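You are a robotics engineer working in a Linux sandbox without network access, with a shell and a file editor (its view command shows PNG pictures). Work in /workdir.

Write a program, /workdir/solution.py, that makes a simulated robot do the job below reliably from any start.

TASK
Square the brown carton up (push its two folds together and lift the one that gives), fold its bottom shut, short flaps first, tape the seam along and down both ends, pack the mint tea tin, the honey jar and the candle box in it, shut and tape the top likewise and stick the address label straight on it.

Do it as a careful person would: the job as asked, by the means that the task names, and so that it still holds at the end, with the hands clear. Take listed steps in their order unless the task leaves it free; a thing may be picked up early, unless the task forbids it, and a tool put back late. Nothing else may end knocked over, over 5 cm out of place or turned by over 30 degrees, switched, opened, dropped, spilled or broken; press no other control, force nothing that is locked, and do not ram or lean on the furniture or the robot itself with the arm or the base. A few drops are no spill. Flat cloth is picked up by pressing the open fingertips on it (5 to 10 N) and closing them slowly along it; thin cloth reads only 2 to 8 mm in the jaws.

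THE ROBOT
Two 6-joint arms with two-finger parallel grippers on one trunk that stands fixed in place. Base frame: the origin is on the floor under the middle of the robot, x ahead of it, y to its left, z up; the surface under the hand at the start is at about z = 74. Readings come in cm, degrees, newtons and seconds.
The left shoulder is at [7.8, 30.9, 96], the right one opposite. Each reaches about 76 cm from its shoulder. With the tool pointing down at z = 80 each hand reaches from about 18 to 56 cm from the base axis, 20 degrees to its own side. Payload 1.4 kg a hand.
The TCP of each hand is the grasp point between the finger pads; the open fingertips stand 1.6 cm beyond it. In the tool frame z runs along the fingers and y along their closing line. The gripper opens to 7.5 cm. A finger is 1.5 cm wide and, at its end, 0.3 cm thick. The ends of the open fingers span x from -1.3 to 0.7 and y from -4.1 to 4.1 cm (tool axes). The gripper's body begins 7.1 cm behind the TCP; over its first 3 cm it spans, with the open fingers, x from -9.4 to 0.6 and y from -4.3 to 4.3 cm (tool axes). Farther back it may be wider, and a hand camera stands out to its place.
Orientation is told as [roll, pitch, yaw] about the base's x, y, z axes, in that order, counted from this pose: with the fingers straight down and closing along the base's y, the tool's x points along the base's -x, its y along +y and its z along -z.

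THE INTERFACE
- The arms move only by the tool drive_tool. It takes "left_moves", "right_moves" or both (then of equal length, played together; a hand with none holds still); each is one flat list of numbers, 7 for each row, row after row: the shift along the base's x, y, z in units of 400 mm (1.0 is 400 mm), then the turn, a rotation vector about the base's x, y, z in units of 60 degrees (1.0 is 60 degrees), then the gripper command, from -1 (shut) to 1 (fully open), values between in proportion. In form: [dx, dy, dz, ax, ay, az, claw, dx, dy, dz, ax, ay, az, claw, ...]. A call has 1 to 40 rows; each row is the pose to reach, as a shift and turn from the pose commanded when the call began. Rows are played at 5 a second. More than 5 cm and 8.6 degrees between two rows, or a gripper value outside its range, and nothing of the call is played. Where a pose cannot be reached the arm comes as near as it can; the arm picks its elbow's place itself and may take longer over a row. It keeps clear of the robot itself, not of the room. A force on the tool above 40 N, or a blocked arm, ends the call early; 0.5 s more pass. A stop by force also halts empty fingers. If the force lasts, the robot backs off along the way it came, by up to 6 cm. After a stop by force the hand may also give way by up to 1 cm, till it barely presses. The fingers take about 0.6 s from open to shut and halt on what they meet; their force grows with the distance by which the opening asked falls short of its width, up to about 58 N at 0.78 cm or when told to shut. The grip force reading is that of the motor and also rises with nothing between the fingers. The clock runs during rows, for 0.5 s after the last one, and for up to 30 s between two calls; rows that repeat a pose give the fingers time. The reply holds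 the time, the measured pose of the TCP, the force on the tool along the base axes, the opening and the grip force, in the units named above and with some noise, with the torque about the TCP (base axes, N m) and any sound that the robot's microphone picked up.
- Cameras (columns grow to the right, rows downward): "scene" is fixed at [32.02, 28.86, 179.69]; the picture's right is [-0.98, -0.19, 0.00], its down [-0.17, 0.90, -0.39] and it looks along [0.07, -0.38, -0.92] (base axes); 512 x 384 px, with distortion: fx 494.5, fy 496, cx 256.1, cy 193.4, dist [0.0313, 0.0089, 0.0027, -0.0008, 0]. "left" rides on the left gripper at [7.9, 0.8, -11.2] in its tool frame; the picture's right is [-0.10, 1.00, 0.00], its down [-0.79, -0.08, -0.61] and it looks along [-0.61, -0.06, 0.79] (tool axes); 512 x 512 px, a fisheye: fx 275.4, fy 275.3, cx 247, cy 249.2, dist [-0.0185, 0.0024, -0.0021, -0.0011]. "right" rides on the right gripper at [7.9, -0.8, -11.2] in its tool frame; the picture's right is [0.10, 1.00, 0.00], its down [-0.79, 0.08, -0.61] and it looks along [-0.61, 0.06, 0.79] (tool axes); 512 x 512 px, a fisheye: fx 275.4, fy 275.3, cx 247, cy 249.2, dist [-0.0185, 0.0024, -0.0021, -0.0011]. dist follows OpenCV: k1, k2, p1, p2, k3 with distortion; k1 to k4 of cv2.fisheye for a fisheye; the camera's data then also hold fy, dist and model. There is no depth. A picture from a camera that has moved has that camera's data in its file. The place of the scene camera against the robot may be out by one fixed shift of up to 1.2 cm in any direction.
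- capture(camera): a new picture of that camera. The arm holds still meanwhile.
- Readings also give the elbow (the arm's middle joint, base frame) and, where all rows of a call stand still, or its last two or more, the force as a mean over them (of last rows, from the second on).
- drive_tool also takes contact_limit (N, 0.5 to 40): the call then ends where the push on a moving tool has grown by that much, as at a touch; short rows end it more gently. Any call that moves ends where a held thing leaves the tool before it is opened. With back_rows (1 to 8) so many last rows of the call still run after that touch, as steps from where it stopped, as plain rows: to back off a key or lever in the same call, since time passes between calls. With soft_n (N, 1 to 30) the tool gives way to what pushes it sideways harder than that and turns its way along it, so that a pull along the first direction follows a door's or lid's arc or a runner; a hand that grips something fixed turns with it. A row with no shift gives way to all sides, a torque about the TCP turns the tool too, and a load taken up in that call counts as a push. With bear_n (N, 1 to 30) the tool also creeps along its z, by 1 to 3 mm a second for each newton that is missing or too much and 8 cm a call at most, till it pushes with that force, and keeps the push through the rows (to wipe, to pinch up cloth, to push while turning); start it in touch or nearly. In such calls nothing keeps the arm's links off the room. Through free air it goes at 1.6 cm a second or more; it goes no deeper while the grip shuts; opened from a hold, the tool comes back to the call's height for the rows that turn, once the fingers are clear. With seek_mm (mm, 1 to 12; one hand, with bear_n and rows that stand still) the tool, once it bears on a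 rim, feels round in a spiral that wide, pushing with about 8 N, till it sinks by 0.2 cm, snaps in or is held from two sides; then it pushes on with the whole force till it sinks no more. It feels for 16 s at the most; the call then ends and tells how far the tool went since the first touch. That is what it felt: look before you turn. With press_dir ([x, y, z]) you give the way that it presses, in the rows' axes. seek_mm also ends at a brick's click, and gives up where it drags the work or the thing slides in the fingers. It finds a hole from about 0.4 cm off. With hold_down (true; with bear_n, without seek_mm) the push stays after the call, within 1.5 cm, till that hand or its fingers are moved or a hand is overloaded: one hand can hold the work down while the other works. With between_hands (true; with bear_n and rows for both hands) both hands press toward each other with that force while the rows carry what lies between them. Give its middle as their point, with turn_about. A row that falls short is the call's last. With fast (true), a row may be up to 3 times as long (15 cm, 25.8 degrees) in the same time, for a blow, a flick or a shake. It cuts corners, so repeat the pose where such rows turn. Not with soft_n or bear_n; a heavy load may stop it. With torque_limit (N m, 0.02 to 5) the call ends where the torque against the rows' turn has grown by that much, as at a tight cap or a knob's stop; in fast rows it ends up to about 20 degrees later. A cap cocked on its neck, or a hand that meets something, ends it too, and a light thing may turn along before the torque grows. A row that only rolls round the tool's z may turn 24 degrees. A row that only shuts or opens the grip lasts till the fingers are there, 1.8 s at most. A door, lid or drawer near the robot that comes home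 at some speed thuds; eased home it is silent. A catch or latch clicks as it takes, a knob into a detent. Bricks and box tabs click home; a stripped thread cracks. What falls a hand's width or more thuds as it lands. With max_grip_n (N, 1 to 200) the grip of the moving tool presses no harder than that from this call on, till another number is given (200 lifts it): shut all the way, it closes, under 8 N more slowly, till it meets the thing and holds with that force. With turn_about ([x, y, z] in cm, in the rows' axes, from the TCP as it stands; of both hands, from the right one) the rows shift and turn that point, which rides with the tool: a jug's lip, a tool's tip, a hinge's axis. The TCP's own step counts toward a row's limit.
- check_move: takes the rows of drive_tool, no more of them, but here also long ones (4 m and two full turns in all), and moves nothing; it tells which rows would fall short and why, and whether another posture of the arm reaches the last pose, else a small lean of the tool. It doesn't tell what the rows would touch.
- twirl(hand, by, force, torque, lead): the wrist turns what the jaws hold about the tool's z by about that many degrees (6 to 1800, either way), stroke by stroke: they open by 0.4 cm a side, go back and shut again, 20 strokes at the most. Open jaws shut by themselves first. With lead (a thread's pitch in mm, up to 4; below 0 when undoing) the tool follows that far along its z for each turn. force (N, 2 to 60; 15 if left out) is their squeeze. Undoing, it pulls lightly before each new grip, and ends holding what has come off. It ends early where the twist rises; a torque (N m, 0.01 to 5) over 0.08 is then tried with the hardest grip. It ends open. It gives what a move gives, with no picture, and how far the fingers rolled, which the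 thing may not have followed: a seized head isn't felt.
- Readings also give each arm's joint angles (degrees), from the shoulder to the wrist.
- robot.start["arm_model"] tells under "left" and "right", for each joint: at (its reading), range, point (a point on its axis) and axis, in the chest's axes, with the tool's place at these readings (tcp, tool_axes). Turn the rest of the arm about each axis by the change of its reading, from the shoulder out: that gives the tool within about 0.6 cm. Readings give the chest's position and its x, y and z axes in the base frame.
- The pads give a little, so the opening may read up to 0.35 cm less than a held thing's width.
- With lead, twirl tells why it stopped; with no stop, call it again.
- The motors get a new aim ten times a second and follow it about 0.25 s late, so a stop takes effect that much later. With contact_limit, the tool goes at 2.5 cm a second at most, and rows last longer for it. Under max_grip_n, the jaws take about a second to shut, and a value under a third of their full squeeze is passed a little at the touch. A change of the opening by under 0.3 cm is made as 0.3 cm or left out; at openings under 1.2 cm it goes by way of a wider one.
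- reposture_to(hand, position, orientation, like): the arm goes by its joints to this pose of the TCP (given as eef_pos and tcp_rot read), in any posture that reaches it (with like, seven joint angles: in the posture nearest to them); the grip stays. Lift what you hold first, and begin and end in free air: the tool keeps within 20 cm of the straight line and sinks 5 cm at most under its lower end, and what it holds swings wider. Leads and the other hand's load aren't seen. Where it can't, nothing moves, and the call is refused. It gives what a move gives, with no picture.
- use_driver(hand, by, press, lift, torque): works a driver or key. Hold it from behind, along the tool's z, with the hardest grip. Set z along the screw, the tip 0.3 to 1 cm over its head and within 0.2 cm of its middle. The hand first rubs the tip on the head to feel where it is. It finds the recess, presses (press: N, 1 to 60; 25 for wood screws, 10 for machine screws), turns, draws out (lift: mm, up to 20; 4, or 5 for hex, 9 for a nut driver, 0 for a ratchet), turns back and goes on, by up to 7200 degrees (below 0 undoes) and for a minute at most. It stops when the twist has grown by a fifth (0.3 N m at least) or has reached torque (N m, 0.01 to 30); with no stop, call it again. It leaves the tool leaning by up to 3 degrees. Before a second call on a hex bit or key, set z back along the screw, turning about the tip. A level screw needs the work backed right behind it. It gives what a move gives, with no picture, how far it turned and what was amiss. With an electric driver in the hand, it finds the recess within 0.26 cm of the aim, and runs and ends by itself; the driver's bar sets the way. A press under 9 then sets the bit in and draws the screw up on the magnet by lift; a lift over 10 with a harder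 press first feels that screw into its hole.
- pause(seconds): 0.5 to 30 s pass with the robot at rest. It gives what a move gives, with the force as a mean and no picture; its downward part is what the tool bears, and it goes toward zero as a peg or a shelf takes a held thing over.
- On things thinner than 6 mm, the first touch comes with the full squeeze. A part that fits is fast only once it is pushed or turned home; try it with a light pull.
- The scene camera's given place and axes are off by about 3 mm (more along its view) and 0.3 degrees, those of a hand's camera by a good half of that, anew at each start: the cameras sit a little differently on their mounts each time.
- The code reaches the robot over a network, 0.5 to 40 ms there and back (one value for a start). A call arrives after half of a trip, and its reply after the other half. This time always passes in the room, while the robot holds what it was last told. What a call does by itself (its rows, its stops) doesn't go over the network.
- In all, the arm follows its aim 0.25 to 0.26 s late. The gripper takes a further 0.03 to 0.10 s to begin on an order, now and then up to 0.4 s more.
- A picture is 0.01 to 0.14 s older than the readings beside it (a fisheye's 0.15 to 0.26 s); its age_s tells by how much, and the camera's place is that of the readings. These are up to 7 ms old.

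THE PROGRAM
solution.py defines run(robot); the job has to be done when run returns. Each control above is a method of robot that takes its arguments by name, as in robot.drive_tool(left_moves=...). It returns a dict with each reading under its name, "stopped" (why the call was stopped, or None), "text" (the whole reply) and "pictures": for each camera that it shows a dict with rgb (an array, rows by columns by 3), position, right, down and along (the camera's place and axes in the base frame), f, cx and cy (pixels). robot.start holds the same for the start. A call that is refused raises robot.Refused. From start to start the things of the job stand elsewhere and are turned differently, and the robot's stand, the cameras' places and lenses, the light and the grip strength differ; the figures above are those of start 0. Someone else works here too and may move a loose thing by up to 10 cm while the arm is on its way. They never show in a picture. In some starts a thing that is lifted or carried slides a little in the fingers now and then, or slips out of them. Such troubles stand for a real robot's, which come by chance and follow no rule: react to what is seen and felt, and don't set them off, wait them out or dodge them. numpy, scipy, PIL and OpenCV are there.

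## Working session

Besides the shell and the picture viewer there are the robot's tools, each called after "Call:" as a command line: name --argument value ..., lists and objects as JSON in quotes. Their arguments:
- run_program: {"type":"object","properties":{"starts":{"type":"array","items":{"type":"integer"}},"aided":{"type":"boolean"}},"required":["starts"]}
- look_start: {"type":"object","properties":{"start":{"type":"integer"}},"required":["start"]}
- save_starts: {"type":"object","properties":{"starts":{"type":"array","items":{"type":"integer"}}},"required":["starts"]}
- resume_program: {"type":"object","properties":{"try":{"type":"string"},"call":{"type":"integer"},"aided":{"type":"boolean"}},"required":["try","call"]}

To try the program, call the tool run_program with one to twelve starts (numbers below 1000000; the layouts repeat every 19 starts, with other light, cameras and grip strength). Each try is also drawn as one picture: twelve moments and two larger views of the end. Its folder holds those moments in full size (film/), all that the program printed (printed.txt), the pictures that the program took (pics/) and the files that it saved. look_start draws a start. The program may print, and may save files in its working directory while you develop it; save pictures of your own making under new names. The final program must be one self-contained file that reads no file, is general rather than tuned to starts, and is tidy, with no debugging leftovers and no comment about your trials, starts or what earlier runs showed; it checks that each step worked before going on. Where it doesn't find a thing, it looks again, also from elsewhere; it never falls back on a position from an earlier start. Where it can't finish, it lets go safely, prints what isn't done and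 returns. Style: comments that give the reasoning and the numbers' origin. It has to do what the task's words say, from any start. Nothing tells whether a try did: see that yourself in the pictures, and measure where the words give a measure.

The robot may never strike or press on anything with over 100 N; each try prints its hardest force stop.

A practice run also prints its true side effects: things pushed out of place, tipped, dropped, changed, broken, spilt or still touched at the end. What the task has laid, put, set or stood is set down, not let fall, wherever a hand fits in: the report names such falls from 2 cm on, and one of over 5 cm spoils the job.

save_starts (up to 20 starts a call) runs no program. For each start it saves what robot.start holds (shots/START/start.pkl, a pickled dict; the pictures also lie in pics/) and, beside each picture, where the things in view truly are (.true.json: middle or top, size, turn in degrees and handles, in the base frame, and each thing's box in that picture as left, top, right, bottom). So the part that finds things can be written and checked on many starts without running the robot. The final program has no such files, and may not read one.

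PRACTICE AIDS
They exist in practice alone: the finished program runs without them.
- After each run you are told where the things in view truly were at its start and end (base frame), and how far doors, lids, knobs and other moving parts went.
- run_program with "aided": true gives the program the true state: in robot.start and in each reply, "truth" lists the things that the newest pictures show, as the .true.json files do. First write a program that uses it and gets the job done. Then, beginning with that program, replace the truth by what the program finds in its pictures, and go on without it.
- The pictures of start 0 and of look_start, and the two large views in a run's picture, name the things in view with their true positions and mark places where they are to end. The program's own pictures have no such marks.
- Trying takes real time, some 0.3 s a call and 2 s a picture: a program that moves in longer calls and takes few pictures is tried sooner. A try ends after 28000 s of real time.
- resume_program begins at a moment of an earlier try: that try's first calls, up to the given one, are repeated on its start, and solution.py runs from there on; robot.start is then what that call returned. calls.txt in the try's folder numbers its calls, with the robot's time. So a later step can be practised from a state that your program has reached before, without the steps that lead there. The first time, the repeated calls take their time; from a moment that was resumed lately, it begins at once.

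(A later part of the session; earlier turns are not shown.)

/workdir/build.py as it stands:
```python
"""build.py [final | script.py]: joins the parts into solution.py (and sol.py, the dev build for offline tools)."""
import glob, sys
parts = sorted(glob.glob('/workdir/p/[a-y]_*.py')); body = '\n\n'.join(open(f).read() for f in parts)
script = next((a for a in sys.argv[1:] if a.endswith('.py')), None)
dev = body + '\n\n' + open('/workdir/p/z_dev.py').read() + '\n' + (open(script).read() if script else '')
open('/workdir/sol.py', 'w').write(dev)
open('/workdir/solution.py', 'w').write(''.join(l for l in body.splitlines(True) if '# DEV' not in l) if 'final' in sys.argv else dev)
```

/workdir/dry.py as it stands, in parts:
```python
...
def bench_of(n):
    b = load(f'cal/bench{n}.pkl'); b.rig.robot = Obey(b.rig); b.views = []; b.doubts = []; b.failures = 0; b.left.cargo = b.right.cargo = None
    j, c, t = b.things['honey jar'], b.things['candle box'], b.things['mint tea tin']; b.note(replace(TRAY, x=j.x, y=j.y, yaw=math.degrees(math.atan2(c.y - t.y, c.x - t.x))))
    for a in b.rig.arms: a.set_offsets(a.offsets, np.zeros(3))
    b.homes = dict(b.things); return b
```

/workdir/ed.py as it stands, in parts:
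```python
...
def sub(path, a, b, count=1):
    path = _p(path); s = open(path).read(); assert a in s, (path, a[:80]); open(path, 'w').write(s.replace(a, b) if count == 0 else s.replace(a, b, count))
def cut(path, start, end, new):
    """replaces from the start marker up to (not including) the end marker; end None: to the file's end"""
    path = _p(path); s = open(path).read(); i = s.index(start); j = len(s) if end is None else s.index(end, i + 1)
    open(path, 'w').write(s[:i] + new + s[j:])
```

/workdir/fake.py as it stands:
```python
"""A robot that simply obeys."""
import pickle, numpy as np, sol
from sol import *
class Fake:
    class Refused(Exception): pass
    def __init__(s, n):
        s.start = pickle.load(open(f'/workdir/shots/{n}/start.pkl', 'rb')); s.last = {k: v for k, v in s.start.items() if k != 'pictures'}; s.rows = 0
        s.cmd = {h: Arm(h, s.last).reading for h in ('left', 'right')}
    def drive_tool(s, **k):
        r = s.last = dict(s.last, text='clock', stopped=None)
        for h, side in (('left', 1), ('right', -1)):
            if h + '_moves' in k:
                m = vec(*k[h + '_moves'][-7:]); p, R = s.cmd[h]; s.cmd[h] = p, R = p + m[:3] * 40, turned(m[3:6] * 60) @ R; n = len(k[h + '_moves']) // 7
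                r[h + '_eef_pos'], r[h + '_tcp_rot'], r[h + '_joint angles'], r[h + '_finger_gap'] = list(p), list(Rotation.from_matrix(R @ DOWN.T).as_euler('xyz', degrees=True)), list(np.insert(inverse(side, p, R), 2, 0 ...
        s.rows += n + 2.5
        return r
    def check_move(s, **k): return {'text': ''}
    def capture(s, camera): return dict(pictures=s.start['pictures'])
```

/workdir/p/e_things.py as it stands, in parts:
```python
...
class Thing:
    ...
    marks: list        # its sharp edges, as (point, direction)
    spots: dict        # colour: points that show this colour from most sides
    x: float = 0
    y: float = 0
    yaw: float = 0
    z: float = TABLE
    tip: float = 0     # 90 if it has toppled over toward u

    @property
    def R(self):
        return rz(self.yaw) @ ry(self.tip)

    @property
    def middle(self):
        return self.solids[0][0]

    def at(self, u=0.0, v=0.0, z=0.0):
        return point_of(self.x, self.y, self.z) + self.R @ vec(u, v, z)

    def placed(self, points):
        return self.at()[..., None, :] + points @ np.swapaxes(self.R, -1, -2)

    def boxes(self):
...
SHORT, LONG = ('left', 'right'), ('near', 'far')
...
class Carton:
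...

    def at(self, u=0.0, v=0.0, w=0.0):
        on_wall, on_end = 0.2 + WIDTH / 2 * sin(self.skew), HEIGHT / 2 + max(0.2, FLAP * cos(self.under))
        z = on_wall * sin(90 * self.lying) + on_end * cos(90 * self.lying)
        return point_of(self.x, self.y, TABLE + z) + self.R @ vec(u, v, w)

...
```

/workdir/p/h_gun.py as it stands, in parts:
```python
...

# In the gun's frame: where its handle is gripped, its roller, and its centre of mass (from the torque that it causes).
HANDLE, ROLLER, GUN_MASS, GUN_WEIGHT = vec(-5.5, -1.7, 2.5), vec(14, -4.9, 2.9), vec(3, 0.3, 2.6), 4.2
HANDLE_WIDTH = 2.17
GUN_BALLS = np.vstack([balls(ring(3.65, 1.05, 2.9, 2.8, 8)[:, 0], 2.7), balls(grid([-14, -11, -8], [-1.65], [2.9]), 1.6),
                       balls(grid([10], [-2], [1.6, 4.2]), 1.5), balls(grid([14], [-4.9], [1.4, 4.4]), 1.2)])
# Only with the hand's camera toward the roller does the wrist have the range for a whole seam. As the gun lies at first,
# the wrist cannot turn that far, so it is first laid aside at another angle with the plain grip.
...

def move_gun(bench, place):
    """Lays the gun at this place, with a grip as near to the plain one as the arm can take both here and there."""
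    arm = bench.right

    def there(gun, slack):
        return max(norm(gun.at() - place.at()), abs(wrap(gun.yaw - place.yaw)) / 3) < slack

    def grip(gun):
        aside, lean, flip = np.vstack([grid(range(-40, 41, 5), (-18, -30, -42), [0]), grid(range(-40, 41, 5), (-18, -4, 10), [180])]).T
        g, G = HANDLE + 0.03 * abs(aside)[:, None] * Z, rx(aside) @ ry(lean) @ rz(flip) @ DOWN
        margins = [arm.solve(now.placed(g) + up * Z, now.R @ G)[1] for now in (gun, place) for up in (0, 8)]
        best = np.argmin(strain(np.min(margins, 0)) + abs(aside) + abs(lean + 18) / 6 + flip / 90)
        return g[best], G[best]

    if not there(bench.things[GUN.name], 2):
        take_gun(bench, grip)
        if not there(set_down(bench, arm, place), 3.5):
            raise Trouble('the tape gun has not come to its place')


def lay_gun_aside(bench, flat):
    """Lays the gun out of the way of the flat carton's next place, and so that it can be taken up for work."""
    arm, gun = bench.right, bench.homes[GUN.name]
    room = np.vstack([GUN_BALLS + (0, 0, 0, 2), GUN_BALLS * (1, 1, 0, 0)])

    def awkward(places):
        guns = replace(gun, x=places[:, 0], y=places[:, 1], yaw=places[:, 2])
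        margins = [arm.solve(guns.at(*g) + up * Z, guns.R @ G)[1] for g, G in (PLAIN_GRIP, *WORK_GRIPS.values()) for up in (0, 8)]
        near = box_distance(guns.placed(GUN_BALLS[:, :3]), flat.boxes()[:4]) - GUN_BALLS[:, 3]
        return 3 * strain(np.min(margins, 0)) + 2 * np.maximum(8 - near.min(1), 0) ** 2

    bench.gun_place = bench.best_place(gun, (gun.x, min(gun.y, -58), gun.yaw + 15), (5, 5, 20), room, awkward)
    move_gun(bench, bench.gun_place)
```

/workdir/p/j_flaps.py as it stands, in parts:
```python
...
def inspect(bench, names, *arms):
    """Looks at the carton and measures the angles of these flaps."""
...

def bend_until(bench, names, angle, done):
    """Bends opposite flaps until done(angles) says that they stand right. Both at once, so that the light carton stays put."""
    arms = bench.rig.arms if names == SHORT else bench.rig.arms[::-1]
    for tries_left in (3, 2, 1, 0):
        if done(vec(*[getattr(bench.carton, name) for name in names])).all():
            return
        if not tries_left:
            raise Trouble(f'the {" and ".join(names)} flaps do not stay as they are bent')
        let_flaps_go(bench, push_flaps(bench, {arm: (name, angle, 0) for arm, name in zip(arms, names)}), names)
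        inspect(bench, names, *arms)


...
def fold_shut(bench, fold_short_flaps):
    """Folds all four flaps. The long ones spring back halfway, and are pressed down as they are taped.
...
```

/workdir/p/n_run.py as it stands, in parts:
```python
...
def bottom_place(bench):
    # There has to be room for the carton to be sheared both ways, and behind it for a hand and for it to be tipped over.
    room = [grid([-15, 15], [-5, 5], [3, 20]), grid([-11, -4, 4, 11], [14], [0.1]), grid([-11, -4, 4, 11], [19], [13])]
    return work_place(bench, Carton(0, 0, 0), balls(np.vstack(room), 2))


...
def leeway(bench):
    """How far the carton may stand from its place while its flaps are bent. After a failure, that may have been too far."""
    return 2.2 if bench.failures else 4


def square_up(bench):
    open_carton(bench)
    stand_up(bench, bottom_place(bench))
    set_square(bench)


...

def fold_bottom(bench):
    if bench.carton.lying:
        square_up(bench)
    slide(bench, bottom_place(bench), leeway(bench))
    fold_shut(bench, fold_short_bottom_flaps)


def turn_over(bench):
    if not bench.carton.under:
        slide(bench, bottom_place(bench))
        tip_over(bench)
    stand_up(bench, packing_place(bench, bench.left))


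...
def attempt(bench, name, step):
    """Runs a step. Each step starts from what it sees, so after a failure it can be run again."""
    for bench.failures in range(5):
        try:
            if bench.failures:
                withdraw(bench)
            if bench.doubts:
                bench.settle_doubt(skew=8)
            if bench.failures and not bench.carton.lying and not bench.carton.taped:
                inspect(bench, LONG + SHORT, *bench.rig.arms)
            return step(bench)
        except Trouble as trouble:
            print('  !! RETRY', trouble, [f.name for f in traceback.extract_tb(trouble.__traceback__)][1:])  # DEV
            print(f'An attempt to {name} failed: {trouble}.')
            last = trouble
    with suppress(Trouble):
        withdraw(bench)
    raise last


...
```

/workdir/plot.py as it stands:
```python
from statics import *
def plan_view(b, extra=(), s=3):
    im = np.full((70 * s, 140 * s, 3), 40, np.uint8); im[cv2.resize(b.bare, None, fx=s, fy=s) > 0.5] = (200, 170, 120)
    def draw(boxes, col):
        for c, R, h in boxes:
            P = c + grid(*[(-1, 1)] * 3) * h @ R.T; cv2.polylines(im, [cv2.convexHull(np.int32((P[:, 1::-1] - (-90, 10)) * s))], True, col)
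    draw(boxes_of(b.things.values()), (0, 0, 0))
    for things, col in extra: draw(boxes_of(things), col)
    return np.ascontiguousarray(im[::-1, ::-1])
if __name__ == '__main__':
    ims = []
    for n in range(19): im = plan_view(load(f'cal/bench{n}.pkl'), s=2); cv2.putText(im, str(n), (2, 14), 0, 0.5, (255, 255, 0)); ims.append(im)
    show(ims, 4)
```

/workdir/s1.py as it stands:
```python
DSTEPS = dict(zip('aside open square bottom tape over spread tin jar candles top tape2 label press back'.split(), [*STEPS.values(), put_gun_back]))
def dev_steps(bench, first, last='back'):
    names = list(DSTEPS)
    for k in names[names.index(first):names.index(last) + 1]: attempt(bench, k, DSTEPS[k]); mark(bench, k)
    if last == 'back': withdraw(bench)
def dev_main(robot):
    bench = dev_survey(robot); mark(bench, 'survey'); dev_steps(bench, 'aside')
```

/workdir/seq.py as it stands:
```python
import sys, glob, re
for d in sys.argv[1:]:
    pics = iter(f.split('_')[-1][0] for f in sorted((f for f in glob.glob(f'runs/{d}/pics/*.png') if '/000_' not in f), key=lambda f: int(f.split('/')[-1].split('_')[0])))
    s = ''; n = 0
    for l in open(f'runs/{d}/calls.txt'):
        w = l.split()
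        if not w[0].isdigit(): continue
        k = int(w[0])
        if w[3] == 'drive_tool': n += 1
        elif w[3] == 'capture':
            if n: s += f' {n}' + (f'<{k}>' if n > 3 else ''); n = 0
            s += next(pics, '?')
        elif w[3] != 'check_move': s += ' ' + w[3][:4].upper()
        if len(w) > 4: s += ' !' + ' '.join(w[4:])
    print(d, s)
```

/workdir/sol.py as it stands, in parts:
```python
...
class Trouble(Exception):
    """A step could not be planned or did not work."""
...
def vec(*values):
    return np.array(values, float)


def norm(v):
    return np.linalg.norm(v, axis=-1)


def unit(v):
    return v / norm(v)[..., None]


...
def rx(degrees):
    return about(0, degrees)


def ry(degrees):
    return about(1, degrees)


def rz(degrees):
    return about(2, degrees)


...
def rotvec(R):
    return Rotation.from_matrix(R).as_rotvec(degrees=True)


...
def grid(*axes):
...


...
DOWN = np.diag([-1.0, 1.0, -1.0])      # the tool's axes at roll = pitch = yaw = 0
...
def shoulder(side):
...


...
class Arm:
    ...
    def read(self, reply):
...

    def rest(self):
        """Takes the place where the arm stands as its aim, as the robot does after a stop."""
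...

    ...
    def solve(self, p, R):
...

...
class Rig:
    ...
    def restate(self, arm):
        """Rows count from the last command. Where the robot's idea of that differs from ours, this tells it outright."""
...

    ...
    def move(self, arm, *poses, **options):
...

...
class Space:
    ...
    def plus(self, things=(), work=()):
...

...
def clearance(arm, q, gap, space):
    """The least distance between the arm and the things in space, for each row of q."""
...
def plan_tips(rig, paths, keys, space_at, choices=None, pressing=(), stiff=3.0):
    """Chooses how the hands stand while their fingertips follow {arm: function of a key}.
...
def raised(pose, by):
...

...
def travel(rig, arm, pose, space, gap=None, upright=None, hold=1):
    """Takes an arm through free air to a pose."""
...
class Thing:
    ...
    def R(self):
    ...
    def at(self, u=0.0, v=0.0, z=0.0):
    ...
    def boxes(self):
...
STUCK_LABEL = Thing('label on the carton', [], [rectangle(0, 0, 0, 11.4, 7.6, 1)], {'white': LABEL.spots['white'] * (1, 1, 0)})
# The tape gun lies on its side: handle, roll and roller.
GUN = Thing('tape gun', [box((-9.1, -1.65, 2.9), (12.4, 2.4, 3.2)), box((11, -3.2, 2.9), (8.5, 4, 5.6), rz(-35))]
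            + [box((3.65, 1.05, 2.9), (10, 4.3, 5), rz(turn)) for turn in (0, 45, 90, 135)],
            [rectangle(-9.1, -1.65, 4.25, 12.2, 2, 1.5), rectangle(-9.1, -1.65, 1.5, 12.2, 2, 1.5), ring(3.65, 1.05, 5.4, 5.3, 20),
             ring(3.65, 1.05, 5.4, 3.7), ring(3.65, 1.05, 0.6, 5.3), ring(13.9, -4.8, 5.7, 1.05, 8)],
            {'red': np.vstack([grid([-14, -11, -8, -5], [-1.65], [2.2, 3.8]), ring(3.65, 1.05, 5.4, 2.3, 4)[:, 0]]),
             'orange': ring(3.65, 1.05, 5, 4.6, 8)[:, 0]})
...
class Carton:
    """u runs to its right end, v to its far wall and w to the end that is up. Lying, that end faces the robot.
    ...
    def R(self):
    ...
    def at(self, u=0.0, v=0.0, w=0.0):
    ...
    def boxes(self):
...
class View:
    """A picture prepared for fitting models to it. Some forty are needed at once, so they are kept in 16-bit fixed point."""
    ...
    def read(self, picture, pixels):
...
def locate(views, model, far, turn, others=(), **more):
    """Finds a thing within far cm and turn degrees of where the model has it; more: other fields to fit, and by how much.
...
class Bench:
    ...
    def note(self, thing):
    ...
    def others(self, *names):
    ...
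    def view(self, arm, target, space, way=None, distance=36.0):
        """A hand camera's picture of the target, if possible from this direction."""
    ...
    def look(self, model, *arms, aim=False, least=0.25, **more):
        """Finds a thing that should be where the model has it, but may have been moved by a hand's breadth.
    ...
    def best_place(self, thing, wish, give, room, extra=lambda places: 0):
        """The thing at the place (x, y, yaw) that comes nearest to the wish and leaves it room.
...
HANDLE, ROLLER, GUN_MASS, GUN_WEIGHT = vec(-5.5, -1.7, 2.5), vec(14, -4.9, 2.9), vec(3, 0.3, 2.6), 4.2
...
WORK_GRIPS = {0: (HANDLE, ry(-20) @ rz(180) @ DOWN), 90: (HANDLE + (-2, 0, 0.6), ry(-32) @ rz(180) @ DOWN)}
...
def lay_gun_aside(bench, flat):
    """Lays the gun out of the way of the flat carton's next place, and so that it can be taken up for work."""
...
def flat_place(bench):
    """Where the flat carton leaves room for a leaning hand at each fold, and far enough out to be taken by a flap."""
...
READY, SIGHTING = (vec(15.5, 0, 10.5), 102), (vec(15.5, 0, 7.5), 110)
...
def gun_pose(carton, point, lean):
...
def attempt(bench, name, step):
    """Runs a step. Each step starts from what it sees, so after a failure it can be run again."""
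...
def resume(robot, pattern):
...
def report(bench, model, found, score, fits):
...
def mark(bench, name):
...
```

```bash
cd /workdir && cat dry.py; python3 build.py s1.py; cat > /tmp/q.py <<'E'
import sys; sys.path.insert(0,'/workdir')
from dry import *
b = bench_of(10); arm=b.right
print(b.things['leaflet'].x,b.things['leaflet'].y,b.things['leaflet'].yaw, b.things['tape gun'].x,b.things['tape gun'].y,b.things['tape gun'].yaw)
yaw=np.degrees(np.arctan2(-43.27+61.14,64.13-75.37))-np.degrees(np.arctan2(2.7,18.9)); print(yaw)
g=replace(GUN,x=0,y=0,yaw=yaw); o=vec(64.1,-43.3,0)-g.at(3.65,1.05); g=replace(g,x=o[0],y=o[1]); print(g.at(*HANDLE), g.at(*ROLLER))
b.note(Carton(38.5,-21,-56,near=50,far=50,left=90,right=90))
space=b.space(GUN.name).plus(work=g.boxes()[1:])
for u in (-4.5,-5.5,-7):
  for flip in (0,180):
    print('u',u,'flip',flip)
    for aside in range(-60,61,10):
        row=''
        for lean in range(-10,71,10):
            G=rx(aside)@ry(lean)@rz(flip)@DOWN; gg=vec(u,-1.7,2.5+0.03*abs(aside))
            q,m=arm.solve(g.at(*gg),g.R@G)
            row+=' %4.0f/%4.1f'%(m,clearance(arm,q,6,space)[0]) if m>-5 else '     .    '
        if row.strip(' .'): print('%4d'%aside,row)
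E
python3 /tmp/q.py
```

```text
"""dry runs: a robot that obeys and eyes that see what is expected"""
from plot import *
import sol, io, contextlib
from fake import Fake
class Obey(Fake):
    def __init__(s, rig):
        s.start = {}; s.rows = 0; s.cmd = {a.name: a.command for a in rig.arms}; s.last = {}; s.rig = rig
        for a in rig.arms:
            s.last.update({a.name + '_force': [0, 0, 0], a.name + '_finger_gap': a.gap})
    def drive_tool(s, **k):
        for a in s.rig.arms: k.setdefault(a.name + '_moves', [0] * 6 + [a.grip / 3.75 - 1])
        r = Fake.drive_tool(s, **k)
        for a in s.rig.arms:
            if a.grip == 0: r[a.name + '_finger_gap'] = s.width(a, k)
        return r
    def width(s, a, k):
        if 'max_grip_n' in k: s.__dict__[a.name] = {200: 2.17, 30: 0.3, 20: 4.8, 15: 0.05}[k['max_grip_n']]
        elif a.gap > 2.5 and not len(a.held): s.__dict__[a.name] = 0
        return s.__dict__.get(a.name, 0)
def look(self, model, *arms, aim=False, **k):
    if aim:
        for a in arms: self.view(a, model.at(), self.space(model.name).plus(model.boxes()), Z + 0.5 * Y * a.side)
    self.doubts = []; return self.note(model)
Bench.look = look; Rig.capture = lambda s, n: None; Rig.settle = lambda s, a: None; Rig.drive = sol._drive; Arm.lead = lambda s, q, h, p: 0 * q
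def bench_of(n):
    b = load(f'cal/bench{n}.pkl'); b.rig.robot = Obey(b.rig); b.views = []; b.doubts = []; b.failures = 0; b.left.cargo = b.right.cargo = None
    j, c, t = b.things['honey jar'], b.things['candle box'], b.things['mint tea tin']; b.note(replace(TRAY, x=j.x, y=j.y, yaw=math.degrees(math.atan2(c.y - t.y, c.x - t.x))))
    for a in b.rig.arms: a.set_offsets(a.offsets, np.zeros(3))
    b.homes = dict(b.things); return b
63.08104018196898 -28.981868112782813 4.591943723443808 43.175582121358055 -54.7099437985532 18.78942201383589
114.0392621009264
[ 70.3 -50.5  76.5] [ 65.3 -31.4  76.9]
u -4.5 flip 0
 -60      .       -2/-3.7    3/-3.7    6/-3.7    8/-3.5    9/-3.2   10/-3.9    9/-3.5    7/-4.3
 -50      .         .       -2/-3.8    1/-3.9    3/-3.7    4/-3.3    5/-4.0    4/-4.1    1/-5.0
 -40      .         .         .       -3/-3.7   -1/-4.0    0/-3.5   -0/-3.9   -2/-4.5     .    
 -30      .         .         .         .       -4/-4.2   -4/-3.9   -5/-3.7     .         .    
u -4.5 flip 180
 -60      .         .        9/-0.6   27/-0.8   37/-0.8   44/-1.1   43/-1.9   38/-3.7   34/-3.7
 -50      .         .         .       18/-1.3   31/-1.5   39/-1.5   43/-1.9   44/-3.5   41/-3.6
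 -40      .         .         .       -1/-1.5   20/-1.4   31/-1.5   37/-1.9   39/-3.3   38/-3.6
 -30      .         .         .         .       -0/-1.2   18/-1.2   27/-2.0   32/-3.1   33/-3.2
 -20      .         .         .         .         .         .       12/-2.1   21/-2.9   25/-2.9
 -10      .         .         .         .         .         .         .        5/-2.6   15/-3.1
   0      .         .         .         .         .         .         .         .       -0/-3.3
u -5.5 flip 0
 -60      .       -3/-2.9    2/-3.3    6/-2.8    8/-3.3    9/-3.0    9/-3.1    9/-3.5    7/-4.2
 -50      .         .       -3/-3.2    1/-3.0    3/-3.0    4/-3.3    4/-3.1    3/-4.1    1/-5.0
 -40      .         .         .       -4/-3.4   -1/-3.1   -0/-3.5   -1/-3.3   -2/-4.5     .    
 -30      .         .         .         .       -5/-3.2   -4/-3.6     .         .         .    
u -5.5 flip 180
 -60      .         .        1/ 0.3   22/-0.1   34/-0.6   41/-1.7   44/-2.5   39/-3.5   35/-2.7
 -50      .         .         .       12/-0.4   27/-0.9   36/-1.5   40/-2.5   41/-3.7   40/-2.8
 -40      .         .         .         .       15/-1.6   27/-1.8   33/-2.5   36/-3.9   36/-2.8
 -30      .         .         .         .         .       13/-1.4   23/-2.6   29/-3.6   30/-2.3
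 -20      .         .         .         .         .         .        7/-2.7   18/-3.3   22/-2.8
 -10      .         .         .         .         .         .         .       -1/-3.1   12/-3.1
u -7 flip 0
 -60      .       -4/-1.7    2/-3.1    5/-2.9    7/-2.7    9/-2.7    9/-2.8    8/-3.5    6/-4.5
 -50      .         .       -4/-2.8   -0/-2.8    2/-3.0    3/-2.7    4/-3.1    3/-4.1    0/-5.0
 -40      .         .         .       -4/-3.1   -2/-3.1   -1/-2.9   -1/-3.3   -3/-4.5     .    
u -7 flip 180
 -60      .         .         .       15/ 0.5   28/-0.6   36/-1.8   40/-2.7   41/-2.6   37/-2.2
 -50      .         .         .        1/ 0.4   20/-0.1   30/-1.5   36/-2.7   37/-2.8   36/-2.3
 -40      .         .         .         .        6/-0.8   21/-1.3   29/-2.7   32/-2.8   31/-2.4
 -30      .         .         .         .         .        4/-1.3   17/-2.6   24/-2.7   25/-2.5
 -20      .         .         .         .         .         .       -3/-2.5   11/-2.5   17/-2.8
 -10      .         .         .         .         .         .         .         .        5/-3.1
```

```bash
cd /workdir && cat p/m_label.py; grep -n "Q_MIN\|def search" -A1 p/a_base.py | head -20; cat ed.py; ls runs/146_start4017/; python3 seq.py 145_start4017
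```

```text
# ---------------------------------------------------------------- the label

LABEL_LENGTH, LABEL_HEIGHT = 11.4, 7.5
LABEL_SCORE = 0.55      # its white edges show so well that it scores higher than those of the tape or the feeder can


def label_pose(point, yaw, pitch, x):
    """The fingertips at this point, one above and one under a label that runs along yaw. x: turn in its plane, and a half turn."""
    return tip_at(point, rz(yaw) @ ry(pitch) @ rz(x[..., 0]) @ rx(180 * (x[..., 1] > 0)) @ frame(X, Y))


def lay_label(bench):
    """Peels the label off by its free end, and rolls it onto the top from the far end on."""
    rig, carton, reach = bench.rig, bench.look(bench.carton, *bench.rig.arms, aim=True), LABEL_LENGTH - 1.4
    park(rig, bench.right, bench.space())
    label = bench.look(replace(bench.things[LABEL.name], z=TABLE), bench.left, aim=True, least=LABEL_SCORE)
    park(rig, bench.left, bench.space())

    def heading(arm):
        return carton.yaw + 180 * (arm is bench.right)

    def laying(yaw, angle, x):
        """The label hangs about 12 degrees below the fingers' line. It lies on the near flap, as the leaflet shows it."""
        end = carton.at(0, -2.8, TOP) + rz(yaw) @ X * LABEL_LENGTH / 2
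        return label_pose(end + rz(yaw) @ ry(angle) @ X * -reach, yaw, 36, x)

    def taking(x, back=0, up=0):
        return label_pose(label.at(1.2 - LABEL_LENGTH / 2 - back, 0, LABEL_HEIGHT + up), label.yaw, x[..., 2], x)

    def cost(arm, x):
        space = bench.space(LABEL.name, 'carton').plus(work=label.boxes() + carton.boxes()).beside(rig.other(arm))
        total = (x[:, 0] / 25) ** 2 + ((x[:, 2] - 12) / 8) ** 2 + 3 * (arm is bench.right)
        for pose in (taking(x), taking(x, 3.5), taking(x, 10, 6), laying(heading(arm), 48, x), laying(heading(arm), 9, x)):
            total = posture_cost(arm, *pose, 1.5, space, total, room=1, keep=700)
        return total

    arm, x = best_hand(rig.arms, cost, (-45, -1, 8), (45, 1, 32), 'bring the label to the carton')
    yaw = heading(arm)
    travel(rig, arm, taking(x, 3.5), bench.space(), gap=2.2, hold=3)
    # From here the camera looks along the label and may misjudge its distance, so it counts for less at each further try.
    if norm(bench.look(label, arm, z=0.7).at() - label.at()) > 1.3 + bench.failures:
        raise Trouble('the label does not stay where it is')
    rig.settle(arm)
    rig.move(arm, taking(x), step=0.6, steer=[arm])
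    rig.jaws(arm, 0, max_grip_n=15)
    if arm.gap > 0.35:
        rig.jaws(arm, 2.2)
        rig.move(arm, taking(x, 3.5))
        raise Trouble('the fingers caught the feeder with the label')
    rig.move(arm, taking(x, 3, 1.5), taking(x, 10, 6))
    # The label's far end, hanging down.
    p, R = laying(yaw, 48, x)
    arm.held = balls((carton.at(0, -2.8, TOP) + grid([LABEL_LENGTH / 2], [-3, 3], [0]) @ rz(-yaw) - p) @ R, 1)
    travel(rig, arm, raised((p, R), 4), bench.space())
    rig.settle(arm)
    rig.move(arm, *[laying(yaw, angle, x) for angle in np.linspace(48, 4.5, 12)], step=0.7)
    arm.let_go()
    rig.jaws(arm, 1.2)
    for back, up in ((1.5, 0.3), (2.5, 0.5), (3, 4)):
        rig.shift(arm, rz(yaw) @ vec(-back, 0, up))
    x, y, z = carton.at(0, -2.8, TOP)
    bench.look(replace(STUCK_LABEL, x=x, y=y, z=z, yaw=yaw), arm, aim=True, least=LABEL_SCORE)


def press_label(bench):
    """Presses the label down from the end that was laid first; the open fingers bear on both its halves at once."""
    rig, carton, label, spots = bench.rig, bench.carton, bench.things[STUCK_LABEL.name], np.linspace(4.4, -4.4, 5)

    def pose(x, u):
        """x: the hand's lean along the label, and a half turn about the fingers."""
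        return tip_at(label.at(u), carton.R @ ry(x[..., 0]) @ rz(180 * (x[..., 1] > 0)) @ DOWN)

    def cost(arm, x):
        space, total = bench.space('carton').plus(work=carton.boxes()), (x[:, 0] / 25) ** 2
        for u, up in grid(spots[::4], (0, 4)):
            total = posture_cost(arm, *raised(pose(x, u), up), 3.5, space, total, keep=60)
        return total

    arm, x = best_hand(rig.arms, cost, (-50, -1), (50, 1), 'press the label down')
    park(rig, rig.other(arm), bench.space())
    label = bench.look(label, arm, aim=True, least=LABEL_SCORE)
    travel(rig, arm, raised(pose(x, spots[0]), 3), bench.space(), gap=3.5)
    # The push grows slowly, so that the fingers land softly even where the top lies a little lower than it is taken to.
    pushes = (0, 0.7, 1.5, 2.5, 4, 6, 8, 10, 10, 10, 10, 4)
    for touch in (pose(x, u) for u in spots):
        rig.move(arm, raised(touch, 1.5), *[(*touch, -Z * push) for push in pushes], raised(touch, 1.5))
    rig.shift(arm, 4 * Z)
    label = bench.look(label, arm, aim=True, least=LABEL_SCORE)
    u, v, _ = (label.at() - carton.at()) @ carton.R
    if abs(wrap(label.yaw - carton.yaw, 180)) > 8 or abs(u) > 5 or abs(v) > 4.2:
        raise Trouble('the label does not lie straight on the top')
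147:def search(cost, low, high, tries=3000, rounds=5):
148-    """Least cost within bounds, by random tries that narrow round the best few. cost takes rows of parameters."""
--
166:Q_MIN, Q_MAX = vec(-148, -88, 2, -88, 2, -118), vec(173, 118, 175, 88, 178, 118)
167-DOWN = np.diag([-1.0, 1.0, -1.0])      # the tool's axes at roll = pitch = yaw = 0
import os
def _p(path): return '/workdir/p/' + path if os.path.exists('/workdir/p/' + path) else '/workdir/' + path
def sub(path, a, b, count=1):
    path = _p(path); s = open(path).read(); assert a in s, (path, a[:80]); open(path, 'w').write(s.replace(a, b) if count == 0 else s.replace(a, b, count))
def cut(path, start, end, new):
    """replaces from the start marker up to (not including) the end marker; end None: to the file's end"""
    path = _p(path); s = open(path).read(); i = s.index(start); j = len(s) if end is None else s.index(end, i + 1)
    open(path, 'w').write(s[:i] + new + s[j:])
calls.txt
film
film.png
out.txt
pics
pics.pkl
printed.txt
solution.py
state_aside.pkl
state_bottom.pkl
state_open.pkl
state_square.pkl
state_survey.pkl
145_start4017  2s 1l 1l 1l 1l 1l 1l 1l 1l 1l 1l 1l 1l 1l 1l 1l 1l 2r 1r 1r 1r 1r 1r 1r 1r 1r 1r 1r 1r 1r 1r 1r 1r 2l 1l 2r 1r 2rs 12<150>rs 4<160>rls PAUS 17<198>l 1rs 3rs 10<231>l 1rs 3lrs PAUS 17<280>l 1rs 2lrs 15<322>l 1rs 41<409>l 1rs 1l 1rs 1l 1rs 3l 1rs 1l 1rs 3l 1rs 3l 1rs 3rs 15<506>rs
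```

```bash
cd /workdir && cp -r p p_bak_ctx14 && cat > /tmp/e.py <<'E'
import sys; sys.path.insert(0,'/workdir')
from ed import *
cut('n_run.py', 'def fold_bottom(bench):', 'def turn_over', '''def fold_bottom(bench):
    if bench.carton.lying or abs(bench.carton.skew - 90) > 6:
        square_up(bench)
    # Squeezed across its corners, a limp carton would go out of square.
    (stand_up if bench.carton.limp else slide)(bench, bottom_place(bench), leeway(bench))
    fold_shut(bench, fold_short_bottom_flaps)


''')
sub('n_run.py', '''            if bench.failures and not bench.carton.lying and not bench.carton.taped:
                inspect(bench, LONG + SHORT, *bench.rig.arms)
''', '''            if bench.failures and not bench.carton.lying and not bench.carton.taped:
                find_carton_again(bench)
''')
sub('j_flaps.py', '''def bend_until(''', '''def find_carton_again(bench):
    """A push that went wrong may have spun the carton round, and sheared it if it is still limp."""
    carton = bench.carton
    if carton.limp:
        bench.doubts = [replace(carton, yaw=carton.yaw + turn, skew=skew) for turn, skew in grid((-45, 0, 45), (52, 72))]
    inspect(bench, LONG + SHORT, *bench.rig.arms)


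def bend_until(''')
sub('e_things.py', '''    def at(self, u=0.0, v=0.0, w=0.0):
''', '''    @property
    def limp(self):
        """Whether it has neither a shut bottom nor folded short flaps to keep it square."""
        return not self.under and min(self.left, self.right) < 80

    def at(self, u=0.0, v=0.0, w=0.0):
''')
sub('h_gun.py', '''# In the gun's frame: where its handle is gripped, its roller, and its centre of mass (from the torque that it causes).
HANDLE, ROLLER, GUN_MASS, GUN_WEIGHT = vec(-5.5, -1.7, 2.5), vec(14, -4.9, 2.9), vec(3, 0.3, 2.6), 4.2
HANDLE_WIDTH = 2.17
''', '''# In the gun's frame: where its handle is gripped, its roller, its hub, and its centre of mass (from the torque that it causes).
HANDLE, ROLLER, HUB, GUN_MASS = vec(-5.5, -1.7, 2.5), vec(14, -4.9, 2.9), vec(3.65, 1.05, 5.4), vec(3, 0.3, 2.6)
HANDLE_WIDTH, GUN_WEIGHT = 2.17, 4.2
''')
sub('h_gun.py', '''# Only with the hand's camera toward''', '''GUN_ROOM = np.vstack([GUN_BALLS + (0, 0, 0, 2), GUN_BALLS * (1, 1, 0, 0)])
# Only with the hand's camera toward''')
sub('h_gun.py', '''    room = np.vstack([GUN_BALLS + (0, 0, 0, 2), GUN_BALLS * (1, 1, 0, 0)])
''', '')
sub('h_gun.py', '(5, 5, 20), room, awkward)', '(5, 5, 20), GUN_ROOM, awkward)')
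sub('h_gun.py', '''def move_gun(bench, place):''', '''def find_gun_again(bench):
    """A gun that has slipped out may lie any way round. Where its handle is too far out, a fingertip drags it nearer by its hub."""
    rig, arm, gun = bench.rig, bench.right, bench.things[GUN.name]

    def too_far(x, y):
        """Up to 52 cm from its shoulder, the hand can come down straight on the handle."""
        return np.maximum(norm((replace(gun, x=x, y=y).at(*HANDLE) - shoulder(arm.side))[..., :2]) - 52, 0)

    views = [View(bench.view(arm, gun.at(), bench.space(), Z + 0.5 * way, 40), rig) for way in (Y, -X, -Y)]
    gun, score = locate(views, gun, 25, 180, bench.others(GUN.name))
    report(bench, bench.things[GUN.name], gun, score, [])  # DEV
    if score < 0.25:
        raise Trouble('the tape gun is not to be seen')
    if too_far(bench.note(gun).x, gun.y) > 3:
        place = bench.best_place(gun, (gun.x, gun.y, gun.yaw), (7, 7, 1), GUN_ROOM, lambda places: too_far(*places.T[:2]) ** 2)
        way = place.at() - gun.at()
        pose = plan_tips(rig, {arm: lambda share: gun.at(*HUB) + way * share}, (0, 1), lambda *_: bench.space(GUN.name).plus(work=gun.boxes()))[arm]
        travel(rig, arm, raised(pose(0), 3), bench.space(), 0)
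        rig.move(arm, *[(*pose(0), -force * Z) for force in range(0, 13, 2)], (*pose(1), 6 * unit(way) - 12 * Z), step=0.7)
        rig.move(arm, pose(1), raised(pose(1), 5))
        bench.look(place, arm, aim=True)


def move_gun(bench, place):''')
sub('h_gun.py', '''    if not there(bench.things[GUN.name], 2):
''', '''    if bench.failures:
        find_gun_again(bench)
    if not there(bench.things[GUN.name], 2):
''')
E
python3 /tmp/e.py; grep -n "capture\|repos" runs/145_start4019/calls.txt | sed -n '/^5[3-7]/p'; sed -n '535,566p' runs/145_start4019/calls.txt; cat x1.py | head -30
```

```text
53:53 51.5 s capture
537:537 572.3 s capture
538:538 572.4 s capture
539:539 572.4 s capture
558:558 596.3 s reposture_to
563:563 604.6 s capture
566:566 610.1 s capture
567:567 610.1 s capture
572:572 618.6 s capture
575:575 621.3 s capture
578:578 626.0 s capture
535 566.8 s check_move
536 572.3 s drive_tool
537 572.3 s capture
538 572.4 s capture
539 572.4 s capture
540 574.7 s check_move
541 577.0 s drive_tool
542 577.0 s check_move
543 577.9 s drive_tool
544 578.0 s check_move
545 578.9 s drive_tool
546 578.9 s check_move
547 579.8 s drive_tool
548 579.9 s check_move
549 584.4 s drive_tool
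550 584.4 s check_move
551 586.2 s drive_tool
552 586.2 s check_move
553 588.1 s drive_tool
554 588.3 s check_move
555 589.8 s drive_tool
556 589.9 s check_move
557 595.6 s drive_tool
558 596.3 s reposture_to
559 596.4 s check_move
560 599.7 s drive_tool
561 599.9 s check_move
562 604.6 s drive_tool
563 604.6 s capture
564 604.8 s check_move
565 610.1 s drive_tool
566 610.1 s capture
exec(open('/workdir/s1.py').read())
def dev_main(robot):
    bench = dev_survey(robot); mark(bench, 'survey'); dev_steps(bench, 'aside', 'square')
    try: DSTEPS['bottom'](bench); mark(bench, 'bottom')
    except Trouble as e: print('!! TROUBLE', e, [f.name for f in traceback.extract_tb(e.__traceback__)][1:]); mark(bench, 'fail')
```

```bash
cd /workdir && sed -n '394,411p' runs/145_start4017/calls.txt | tr '\n' ';'; cat > x1.py <<'E'
exec(open('/workdir/s1.py').read())
def dev_main(robot):
    gun_case = robot.start['clock'] > 500
    bench = resume(robot, '143_start10/state_survey.pkl' if gun_case else '146_start4017/state_square.pkl')
    for a in bench.rig.arms: a.read(robot.start); a.rest(); a.grip = 0; bench.rig.restate(a)
    if gun_case:
        G = globals(); mg = G['move_gun']; G['move_gun'] = lambda *a: None; lay_gun_aside(bench, flat_place(bench)); G['move_gun'] = mg
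        c = bench.note(Carton(38.5, -21, -56, left=90, right=90, near=90, far=90))
        (g, Gr), (p, R), thing = WORK_GRIPS[0], gun_pose(c, *SIGHTING), bench.gun_place
        x, y, _ = p - R @ Gr.T @ g
        bench.note(replace(thing, x=x, y=y, yaw=thing.yaw + rotvec(R @ Gr.T @ thing.R.T)[2]))
    name = 'tape' if gun_case else 'bottom'
    def step(bench):
        if not bench.failures: raise Trouble('as before')
        if bench.failures > 2: raise RuntimeError('enough')
        DSTEPS[name](bench)
    attempt(bench, name, step); mark(bench, name)
E
python3 build.py x1.py && python3 lint.py | tail
```

```text
394 441.0 s drive_tool;395 441.1 s check_move;396 443.3 s drive_tool;397 443.4 s check_move;398 444.9 s drive_tool;399 445.0 s check_move;400 446.5 s drive_tool;401 446.6 s check_move;402 448.1 s drive_tool;403 448.2 s check_move;404 454.5 s drive_tool;405 454.6 s check_move;406 460.7 s drive_tool;407 460.9 s check_move;408 465.6 s drive_tool;409 465.6 s capture;410 465.8 s check_move;411 470.7 s drive_tool;unused def dev_survey
unused def trace
unused def __getattr__
unused def persistent_id
unused local persistent_id s
unused attr persistent_load 2948
unused globals ['os', 'dev_survey', 'trace']
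undefined step DSTEPS
3033 lines 155603 bytes; >120: 160 >140: 15 >150: 9 322
[(658, "if len(q) == 1: print('      m %.0f c %.1f' % (margin[0], cl"), (666, "cost(arm, plans[arm][0][None]); print('  hand', what, arm.na"), (733, "print('  tips', arm.name, 'cost %.0f' % _, [np.round(R[:, 2]"), (1433, "print('  place', thing.name, fmt((x, y, yaw)), 'cost %.1f' %"), (1719, "print('  slack', '%.1f' % ((left.lag - right.lag) @ rz(place"), (1728, "print('  level %.1f' % right.lag[2])  # DEV"), (1833, "cost(self.plans[arm][None]); print('  hand pair', arm.name, "), (1950, "print('  SLIDE err', fmt([getattr(bench.carton, k) - to for "), (2049, "print('  tip', angle, fmt(arm.lag @ carton.R))  # DEV"), (2144, "print(f'  FLAPS {name} {angle:.0f} ({score:.2f}) | true', fl"), (2393, "print('  SIGHT seam %.1f %.1f roller' % (offset, np.degrees("), (2477, "print('  TAPE', name, ' '.join('%d' % v for v in 100 * shows"), (2535, "cost(x[None]); print('  pack', good.name, arm.name, x, '%.0f"), (2601, "print('  right', good.name, arm.name, 'tip', good.tip, '>', "), (2862, "print(f'An attempt to find all things failed: {trouble}.')"), (2879, "print('  !! RETRY', trouble, [f.name for f in traceback.extr"), (2880, "print(f'An attempt to {name} failed: {trouble}.')"), (2891, "print(f'Nothing is done: {trouble}.')"), (2899, 'print(f\'Not done: {", ".join(list(steps)[number:])}. Reason:'), (2936, 'print(f\'[{Dev.n}]\', \' | \'.join(f"{a.name[0]} {fmt(a.goal[0] '), (2953, "f = min(glob.glob('/workdir/runs/' + pattern), key=off); pri"), (2968, "print('  LOOK', found.name, fmt((found.x, found.y, found.yaw"), (2972, "print('  FITS', fits[0][0].name, *[f'| tip {f.tip} {fmt(f.at"), (2976, "print('MARK', name, 'call', Dev.n, 'cpu %.0f' % time.process"), (2981, "print('gauge', bench.gauge, *[f'| {k[:3]} {fmt(e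 - bench.gau"), (2989, "save(Dev.pics, 'pics.pkl'); print('wall', round(time.time() "), (3002, "print(f'<{Dev.n}>', fmt(want[::2]), 'F', fmt((press, pull)),")]
```

Call:
resume_program --try "145_start4019" --call 560 --aided true

```text
start 4019: the program ran to its end; ended at 870 s after 298 calls; force stops 0; side effects: none; picture: runs/147_start4019/film.png
truly, at the start (base frame, cm): brown carton middle [44.2, -20.5, 74.2], turned -89.0 degrees; mint tea tin middle [30.5, 5.9, 78.0], turned 1.0 degrees; brown carton inside top [40.0, -20.6, 81.8], turned -89.0 degrees; honey jar middle [37.9, 6.1, 77.8], turned 1.0 degrees; candle box middle [45.3, 6.2, 77.1], turned 91.0 degrees; address label middle [55.4, 10.3, 81.5], turned -78.0 degrees; brown carton left bottom flap middle [35.9, -17.2, 74.8], turned to 0.0 degrees (shut 90.0, open 0.0); brown carton front bottom flap middle [35.6, -20.7, 74.2], turned to 0.0 degrees (shut 90.0, open 0.0); brown carton left wall middle [44.1, -17.0, 74.8], turned to 2.0 degrees (shut 90.0, open 0.0); brown carton back bottom flap middle [35.9, -35.7, 75.1], turned to 0.0 degrees (shut 90.0, open 0.0); brown carton left top flap middle [52.4, -16.8, 74.8], turned to 0.0 degrees (shut 90.0, open 0.0); brown carton back wall middle [44.6, -35.5, 75.1], turned to 178.0 degrees (shut 90.0, open 0.0); gift tray middle [37.9, 6.1, 74.7], turned 1.0 degrees; brown carton front top flap middle [52.8, -20.3, 74.2], turned to 0.0 degrees (shut 90.0, open 0.0); brown carton back top flap middle [53.2, -35.3, 75.1], turned to 0.0 degrees (shut 90.0, open 0.0)
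truly, at the end (base frame, cm): brown carton middle [31.1, -22.2, 86.4], turned -56.0 degrees; mint tea tin middle [30.5, 5.9, 78.0], turned 1.0 degrees; brown carton inside top [37.5, -18.0, 90.6], turned -56.0 degrees; honey jar middle [37.9, 6.1, 77.8], turned 1.0 degrees; candle box middle [45.3, 6.2, 77.1], turned 91.0 degrees; address label middle [55.4, 10.3, 81.5], turned -78.0 degrees; brown carton right wall middle [43.9, -27.5, 86.4], turned to 87.4 degrees (shut 90.0, open 0.0); brown carton right bottom flap middle [41.9, -24.3, 90.6], turned to 94.0 degrees (shut 90.0, open 0.0); brown carton front bottom flap middle [34.3, -20.1, 91.2], turned to 90.4 degrees (shut 90.0, open 0.0); brown carton right top flap middle [43.9, -27.4, 78.2], turned to 1.7 degrees (shut 90.0, open 0.0); brown carton left bottom flap middle [33.5, -12.2, 90.4], turned to 96.4 degrees (shut 90.0, open 0.0); brown carton left wall middle [31.5, -8.9, 86.4], turned to 87.4 degrees (shut 90.0, open 0.0); brown carton front top flap middle [31.2, -22.2, 77.8], turned to 1.1 degrees (shut 90.0, open 0.0); brown carton back bottom flap middle [41.1, -16.4, 91.2], turned to 90.0 degrees (shut 90.0, open 0.0); brown carton back wall middle [44.3, -14.2, 86.4], turned to 92.6 degrees (shut 90.0, open 0.0); brown carton left top flap middle [31.4, -8.9, 78.2], turned to -1.2 degrees (shut 90.0, open 0.0)
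truly, parts that move: brown carton left bottom flap turns from 90 (shut) to 0 (open) degrees: 0 at the start, -1.5 to 159.4 on the way, 96.4 at the end; brown carton front bottom flap turns from 90 (shut) to 0 (open) degrees: 0 at the start, -52.9 to 90.5 on the way, 90.4 at the end; brown carton left wall turns from 90 (shut) to 0 (open) degrees: 2 at the start, 2 to 135 on the way, 87.4 at the end; brown carton back bottom flap turns from 90 (shut) to 0 (open) degrees: 0 at the start, -53.4 to 90.4 on the way, 90 at the end; brown carton left top flap turns from 90 (shut) to 0 (open) degrees: 0 at the start, -1.6 to 1 on the way, -1.2 at the end; brown carton back wall turns from 90 (shut) to 0 (open) degrees: 178 at the start, 45 to 178 on the way, 92.6 at the end; brown carton front top flap turns from 90 (shut) to 0 (open) degrees: 0 at the start, -2.3 to 3.3 on the way, 1.1 at the end; brown carton back top flap turns from 90 (shut) to 0 (open) degrees: 0 at the start, -1 to 2.7 on the way, -1 at the end
wall 370 cpu 15
```

Call:
resume_program --try "145_start4017" --call 406 --aided true

```text
start 4017: the program ran to its end; ended at 781 s after 307 calls; force stops 0; side effects: none; picture: runs/148_start4017/film.png
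truly, at the start (base frame, cm): brown carton middle [34.4, -19.7, 74.2], turned -119.0 degrees; mint tea tin middle [26.8, 19.5, 78.0], turned -85.0 degrees; brown carton inside top [30.8, -17.6, 81.8], turned -119.0 degrees; honey jar middle [27.4, 12.1, 77.8], turned -85.0 degrees; candle box middle [28.1, 4.8, 77.1], turned 5.0 degrees; address label middle [43.6, 6.5, 81.5], turned -94.0 degrees; gift tray middle [27.4, 12.1, 74.7], turned -85.0 degrees; brown carton left wall middle [36.2, -16.6, 74.8], turned to 2.0 degrees (shut 90.0, open 0.0); brown carton back wall middle [27.1, -32.8, 75.1], turned to 178.0 degrees (shut 90.0, open 0.0); brown carton front bottom flap middle [26.9, -15.5, 74.2], turned to 0.0 degrees (shut 90.0, open 0.0); label feeder middle [46.2, 6.4, 77.7], turned -94.0 degrees; brown carton left bottom flap middle [29.0, -12.6, 74.8], turned to 0.0 degrees (shut 90.0, open 0.0); brown carton front top flap middle [42.0, -23.9, 74.2], turned to 0.0 degrees (shut 90.0, open 0.0); brown carton left top flap middle [43.4, -20.7, 74.8], turned to 0.0 degrees (shut 90.0, open 0.0); brown carton back bottom flap middle [19.6, -28.5, 75.1], turned to 0.0 degrees (shut 90.0, open 0.0); brown carton back top flap middle [34.6, -37.0, 75.1], turned to 0.0 degrees (shut 90.0, open 0.0)
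truly, at the end (base frame, cm): brown carton middle [29.6, -26.2, 86.4], turned -57.0 degrees; mint tea tin middle [26.8, 19.5, 78.0], turned -85.0 degrees; brown carton inside top [36.1, -22.0, 90.6], turned -57.0 degrees; honey jar middle [27.4, 12.1, 77.8], turned -85.0 degrees; candle box middle [28.1, 4.8, 77.1], turned 5.0 degrees; address label middle [43.6, 6.5, 81.5], turned -94.0 degrees; brown carton front bottom flap middle [32.2, -24.5, 93.5], turned to 53.3 degrees (shut 90.0, open 0.0); brown carton right bottom flap middle [40.4, -28.4, 90.4], turned to 96.5 degrees (shut 90.0, open 0.0); brown carton left bottom flap middle [32.1, -16.2, 90.7], turned to 91.9 degrees (shut 90.0, open 0.0); brown carton back bottom flap middle [40.3, -20.0, 93.5], turned to 53.1 degrees (shut 90.0, open 0.0); brown carton right wall middle [42.3, -31.6, 86.4], turned to 87.4 degrees (shut 90.0, open 0.0); brown carton left wall middle [30.2, -12.9, 86.4], turned to 87.4 degrees (shut 90.0, open 0.0); brown carton front top flap middle [29.7, -26.1, 77.8], turned to 1.8 degrees (shut 90.0, open 0.0); brown carton back wall middle [42.9, -18.4, 86.4], turned to 92.6 degrees (shut 90.0, open 0.0); brown carton right top flap middle [42.3, -31.6, 78.2], turned to 0.9 degrees (shut 90.0, open 0.0); brown carton left top flap middle [30.1, -12.8, 78.2], turned to -1.2 degrees (shut 90.0, open 0.0)
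truly, parts that move: brown carton left wall turns from 90 (shut) to 0 (open) degrees: 2 at the start, 2 to 135 on the way, 87.4 at the end; brown carton back wall turns from 90 (shut) to 0 (open) degrees: 178 at the start, 45 to 178 on the way, 92.6 at the end; brown carton front bottom flap turns from 90 (shut) to 0 (open) degrees: 0 at the start, -54.1 to 90.4 on the way, 53.3 at the end; brown carton left bottom flap turns from 90 (shut) to 0 (open) degrees: 0 at the start, -0.9 to 151.6 on the way, 91.9 at the end; brown carton front top flap turns from 90 (shut) to 0 (open) degrees: 0 at the start, -0.8 to 5.2 on the way, 1.8 at the end; brown carton left top flap turns from 90 (shut) to 0 (open) degrees: 0 at the start, -2.2 to 0.3 on the way, -1.2 at the end; brown carton back bottom flap turns from 90 (shut) to 0 (open) degrees: 0 at the start, -57.2 to 90.5 on the way, 53.1 at the end; brown carton back top flap turns from 90 (shut) to 0 (open) degrees: 0 at the start, -2.1 to 2.8 on the way, 1.8 at the end
wall 452 cpu 30
```

```bash
cd /workdir && grep -n "LOOK\|RETRY\|place\|tips\|MARK\|SLIDE\|Trace" runs/147_start4019/out.txt | cut -c1-170 | head -40; echo; grep -n "LOOK\|RETRY\|MARK\|SLIDE\|Trace" runs/148_start4017/out.txt | cut -c1-190 | head -40
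```

```text
2:  place carton 43.1 -28.3 -88.9 cost 0.3
3:  place tape gun 39.9 -62.7 35.7 cost 2.3
4:  !! RETRY as before ['step']
10:  LOOK carton 41.5 -16.8 -71.8 skew 87 moved 3.0 4.2 -15.8 score 0.36 err 0.2 0.4 0.0 1.2
15:  place carton 36.9 -18.1 -58.6 cost 23.4
28:  LOOK carton 41.2 -16.9 -71.8 skew 87 moved -0.4 -0.1 -0.0 score 0.46 err -0.1 0.2 0.0 1.2
45:  LOOK carton 37.0 -17.6 -56.9 skew 87 moved 0.1 0.4 1.7 score 0.41 err -0.2 0.2 0.0 2.1
46:  SLIDE err 0.1 0.4 1.7 [ 2.  4. 60. -0.] [ 0.  0. 30.  1.] fb=53 lb=96 rb=94 Bb=53 rt=2 th=87 30.5 -21.6 86.4 y-59 t90
52:  LOOK tape gun 64.5 -46.8 122.1  moved 9.7 -6.8 -29.0 score 0.39 err -1.9 -0.1 0.0 7.1
53:  place tape gun 51.4 -42.6 122.1 cost 4.0
54:  tips right cost 2 [[0.28, -0.2, -0.94], [-0.14, -0.1, -0.98]]
59:  LOOK tape gun 51.1 -41.9 112.8  moved -0.3 0.7 -9.3 score 0.69 err -0.5 0.2 0.0 0.8
61:  LOOK tape gun 51.4 -42.7 111.4  moved 0.3 -0.8 -1.4 score 0.62 err -0.2 -0.6 0.0 -0.6
77:  LOOK tape gun 41.0 -62.5 35.7  moved 1.1 0.2 0.0 score 0.69 err -0.6 0.0 0.0 0.7
79:  LOOK tape gun 41.2 -62.7 37.3  moved 0.2 -0.2 1.6 score 0.70 err -0.4 -0.2 0.0 2.3
90:  LOOK carton 37.2 -17.5 -57.9 skew 87 moved 0.2 0.2 -1.0 score 0.50 err -0.1 0.4 0.0 1.1
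203:  LOOK tape gun 40.2 -62.5 34.9  moved 0.3 0.2 -0.8 score 0.71 err -0.4 0.0 0.0 -0.1
215:MARK tape call 419 cpu 15 clock None

2:  !! RETRY as before ['step']
8:  LOOK carton 31.8 -21.7 -3.6 skew 59 moved -4.7 0.5 54.7 score 0.38 (0.11) (0.15) (0.08) (0.19) (0.38) (0.38) err 0.1 -0.1 0.0 0.4
18:  LOOK carton 31.4 -21.5 -4.5 skew 59 moved -0.4 0.2 -0.9 score 0.45 err -0.3 0.1 0.0 -0.5
30:  LOOK carton 35.3 -24.0 -58.9 skew 68 moved -0.3 -1.1 -1.4 score 0.47 err -0.2 -0.1 0.0 0.1
37:  LOOK carton 35.4 -24.1 -58.8 skew 68 moved 0.1 -0.0 0.1 score 0.48 err -0.1 -0.1 0.0 0.2
55:  LOOK carton 35.3 -24.1 -59.6 skew 90 moved -0.1 -0.0 -0.9 score 0.47 (0.47) (0.38) (0.47) err 0.0 -0.2 0.0 -0.6
101:  LOOK carton 35.5 -24.1 -60.4 skew 89 moved 0.2 0.0 -0.8 score 0.52 err 0.0 -0.1 0.0 -0.4
109:  LOOK carton 35.4 -24.0 -60.6 skew 89 moved -0.1 0.1 -0.2 score 0.48 err -0.0 -0.1 0.0 -0.6
172:  LOOK carton 36.3 -22.4 -56.7 skew 88 moved 0.7 0.4 1.4 score 0.49 err 0.1 -0.1 0.0 0.3
175:MARK bottom call 583 cpu 30 clock None
```

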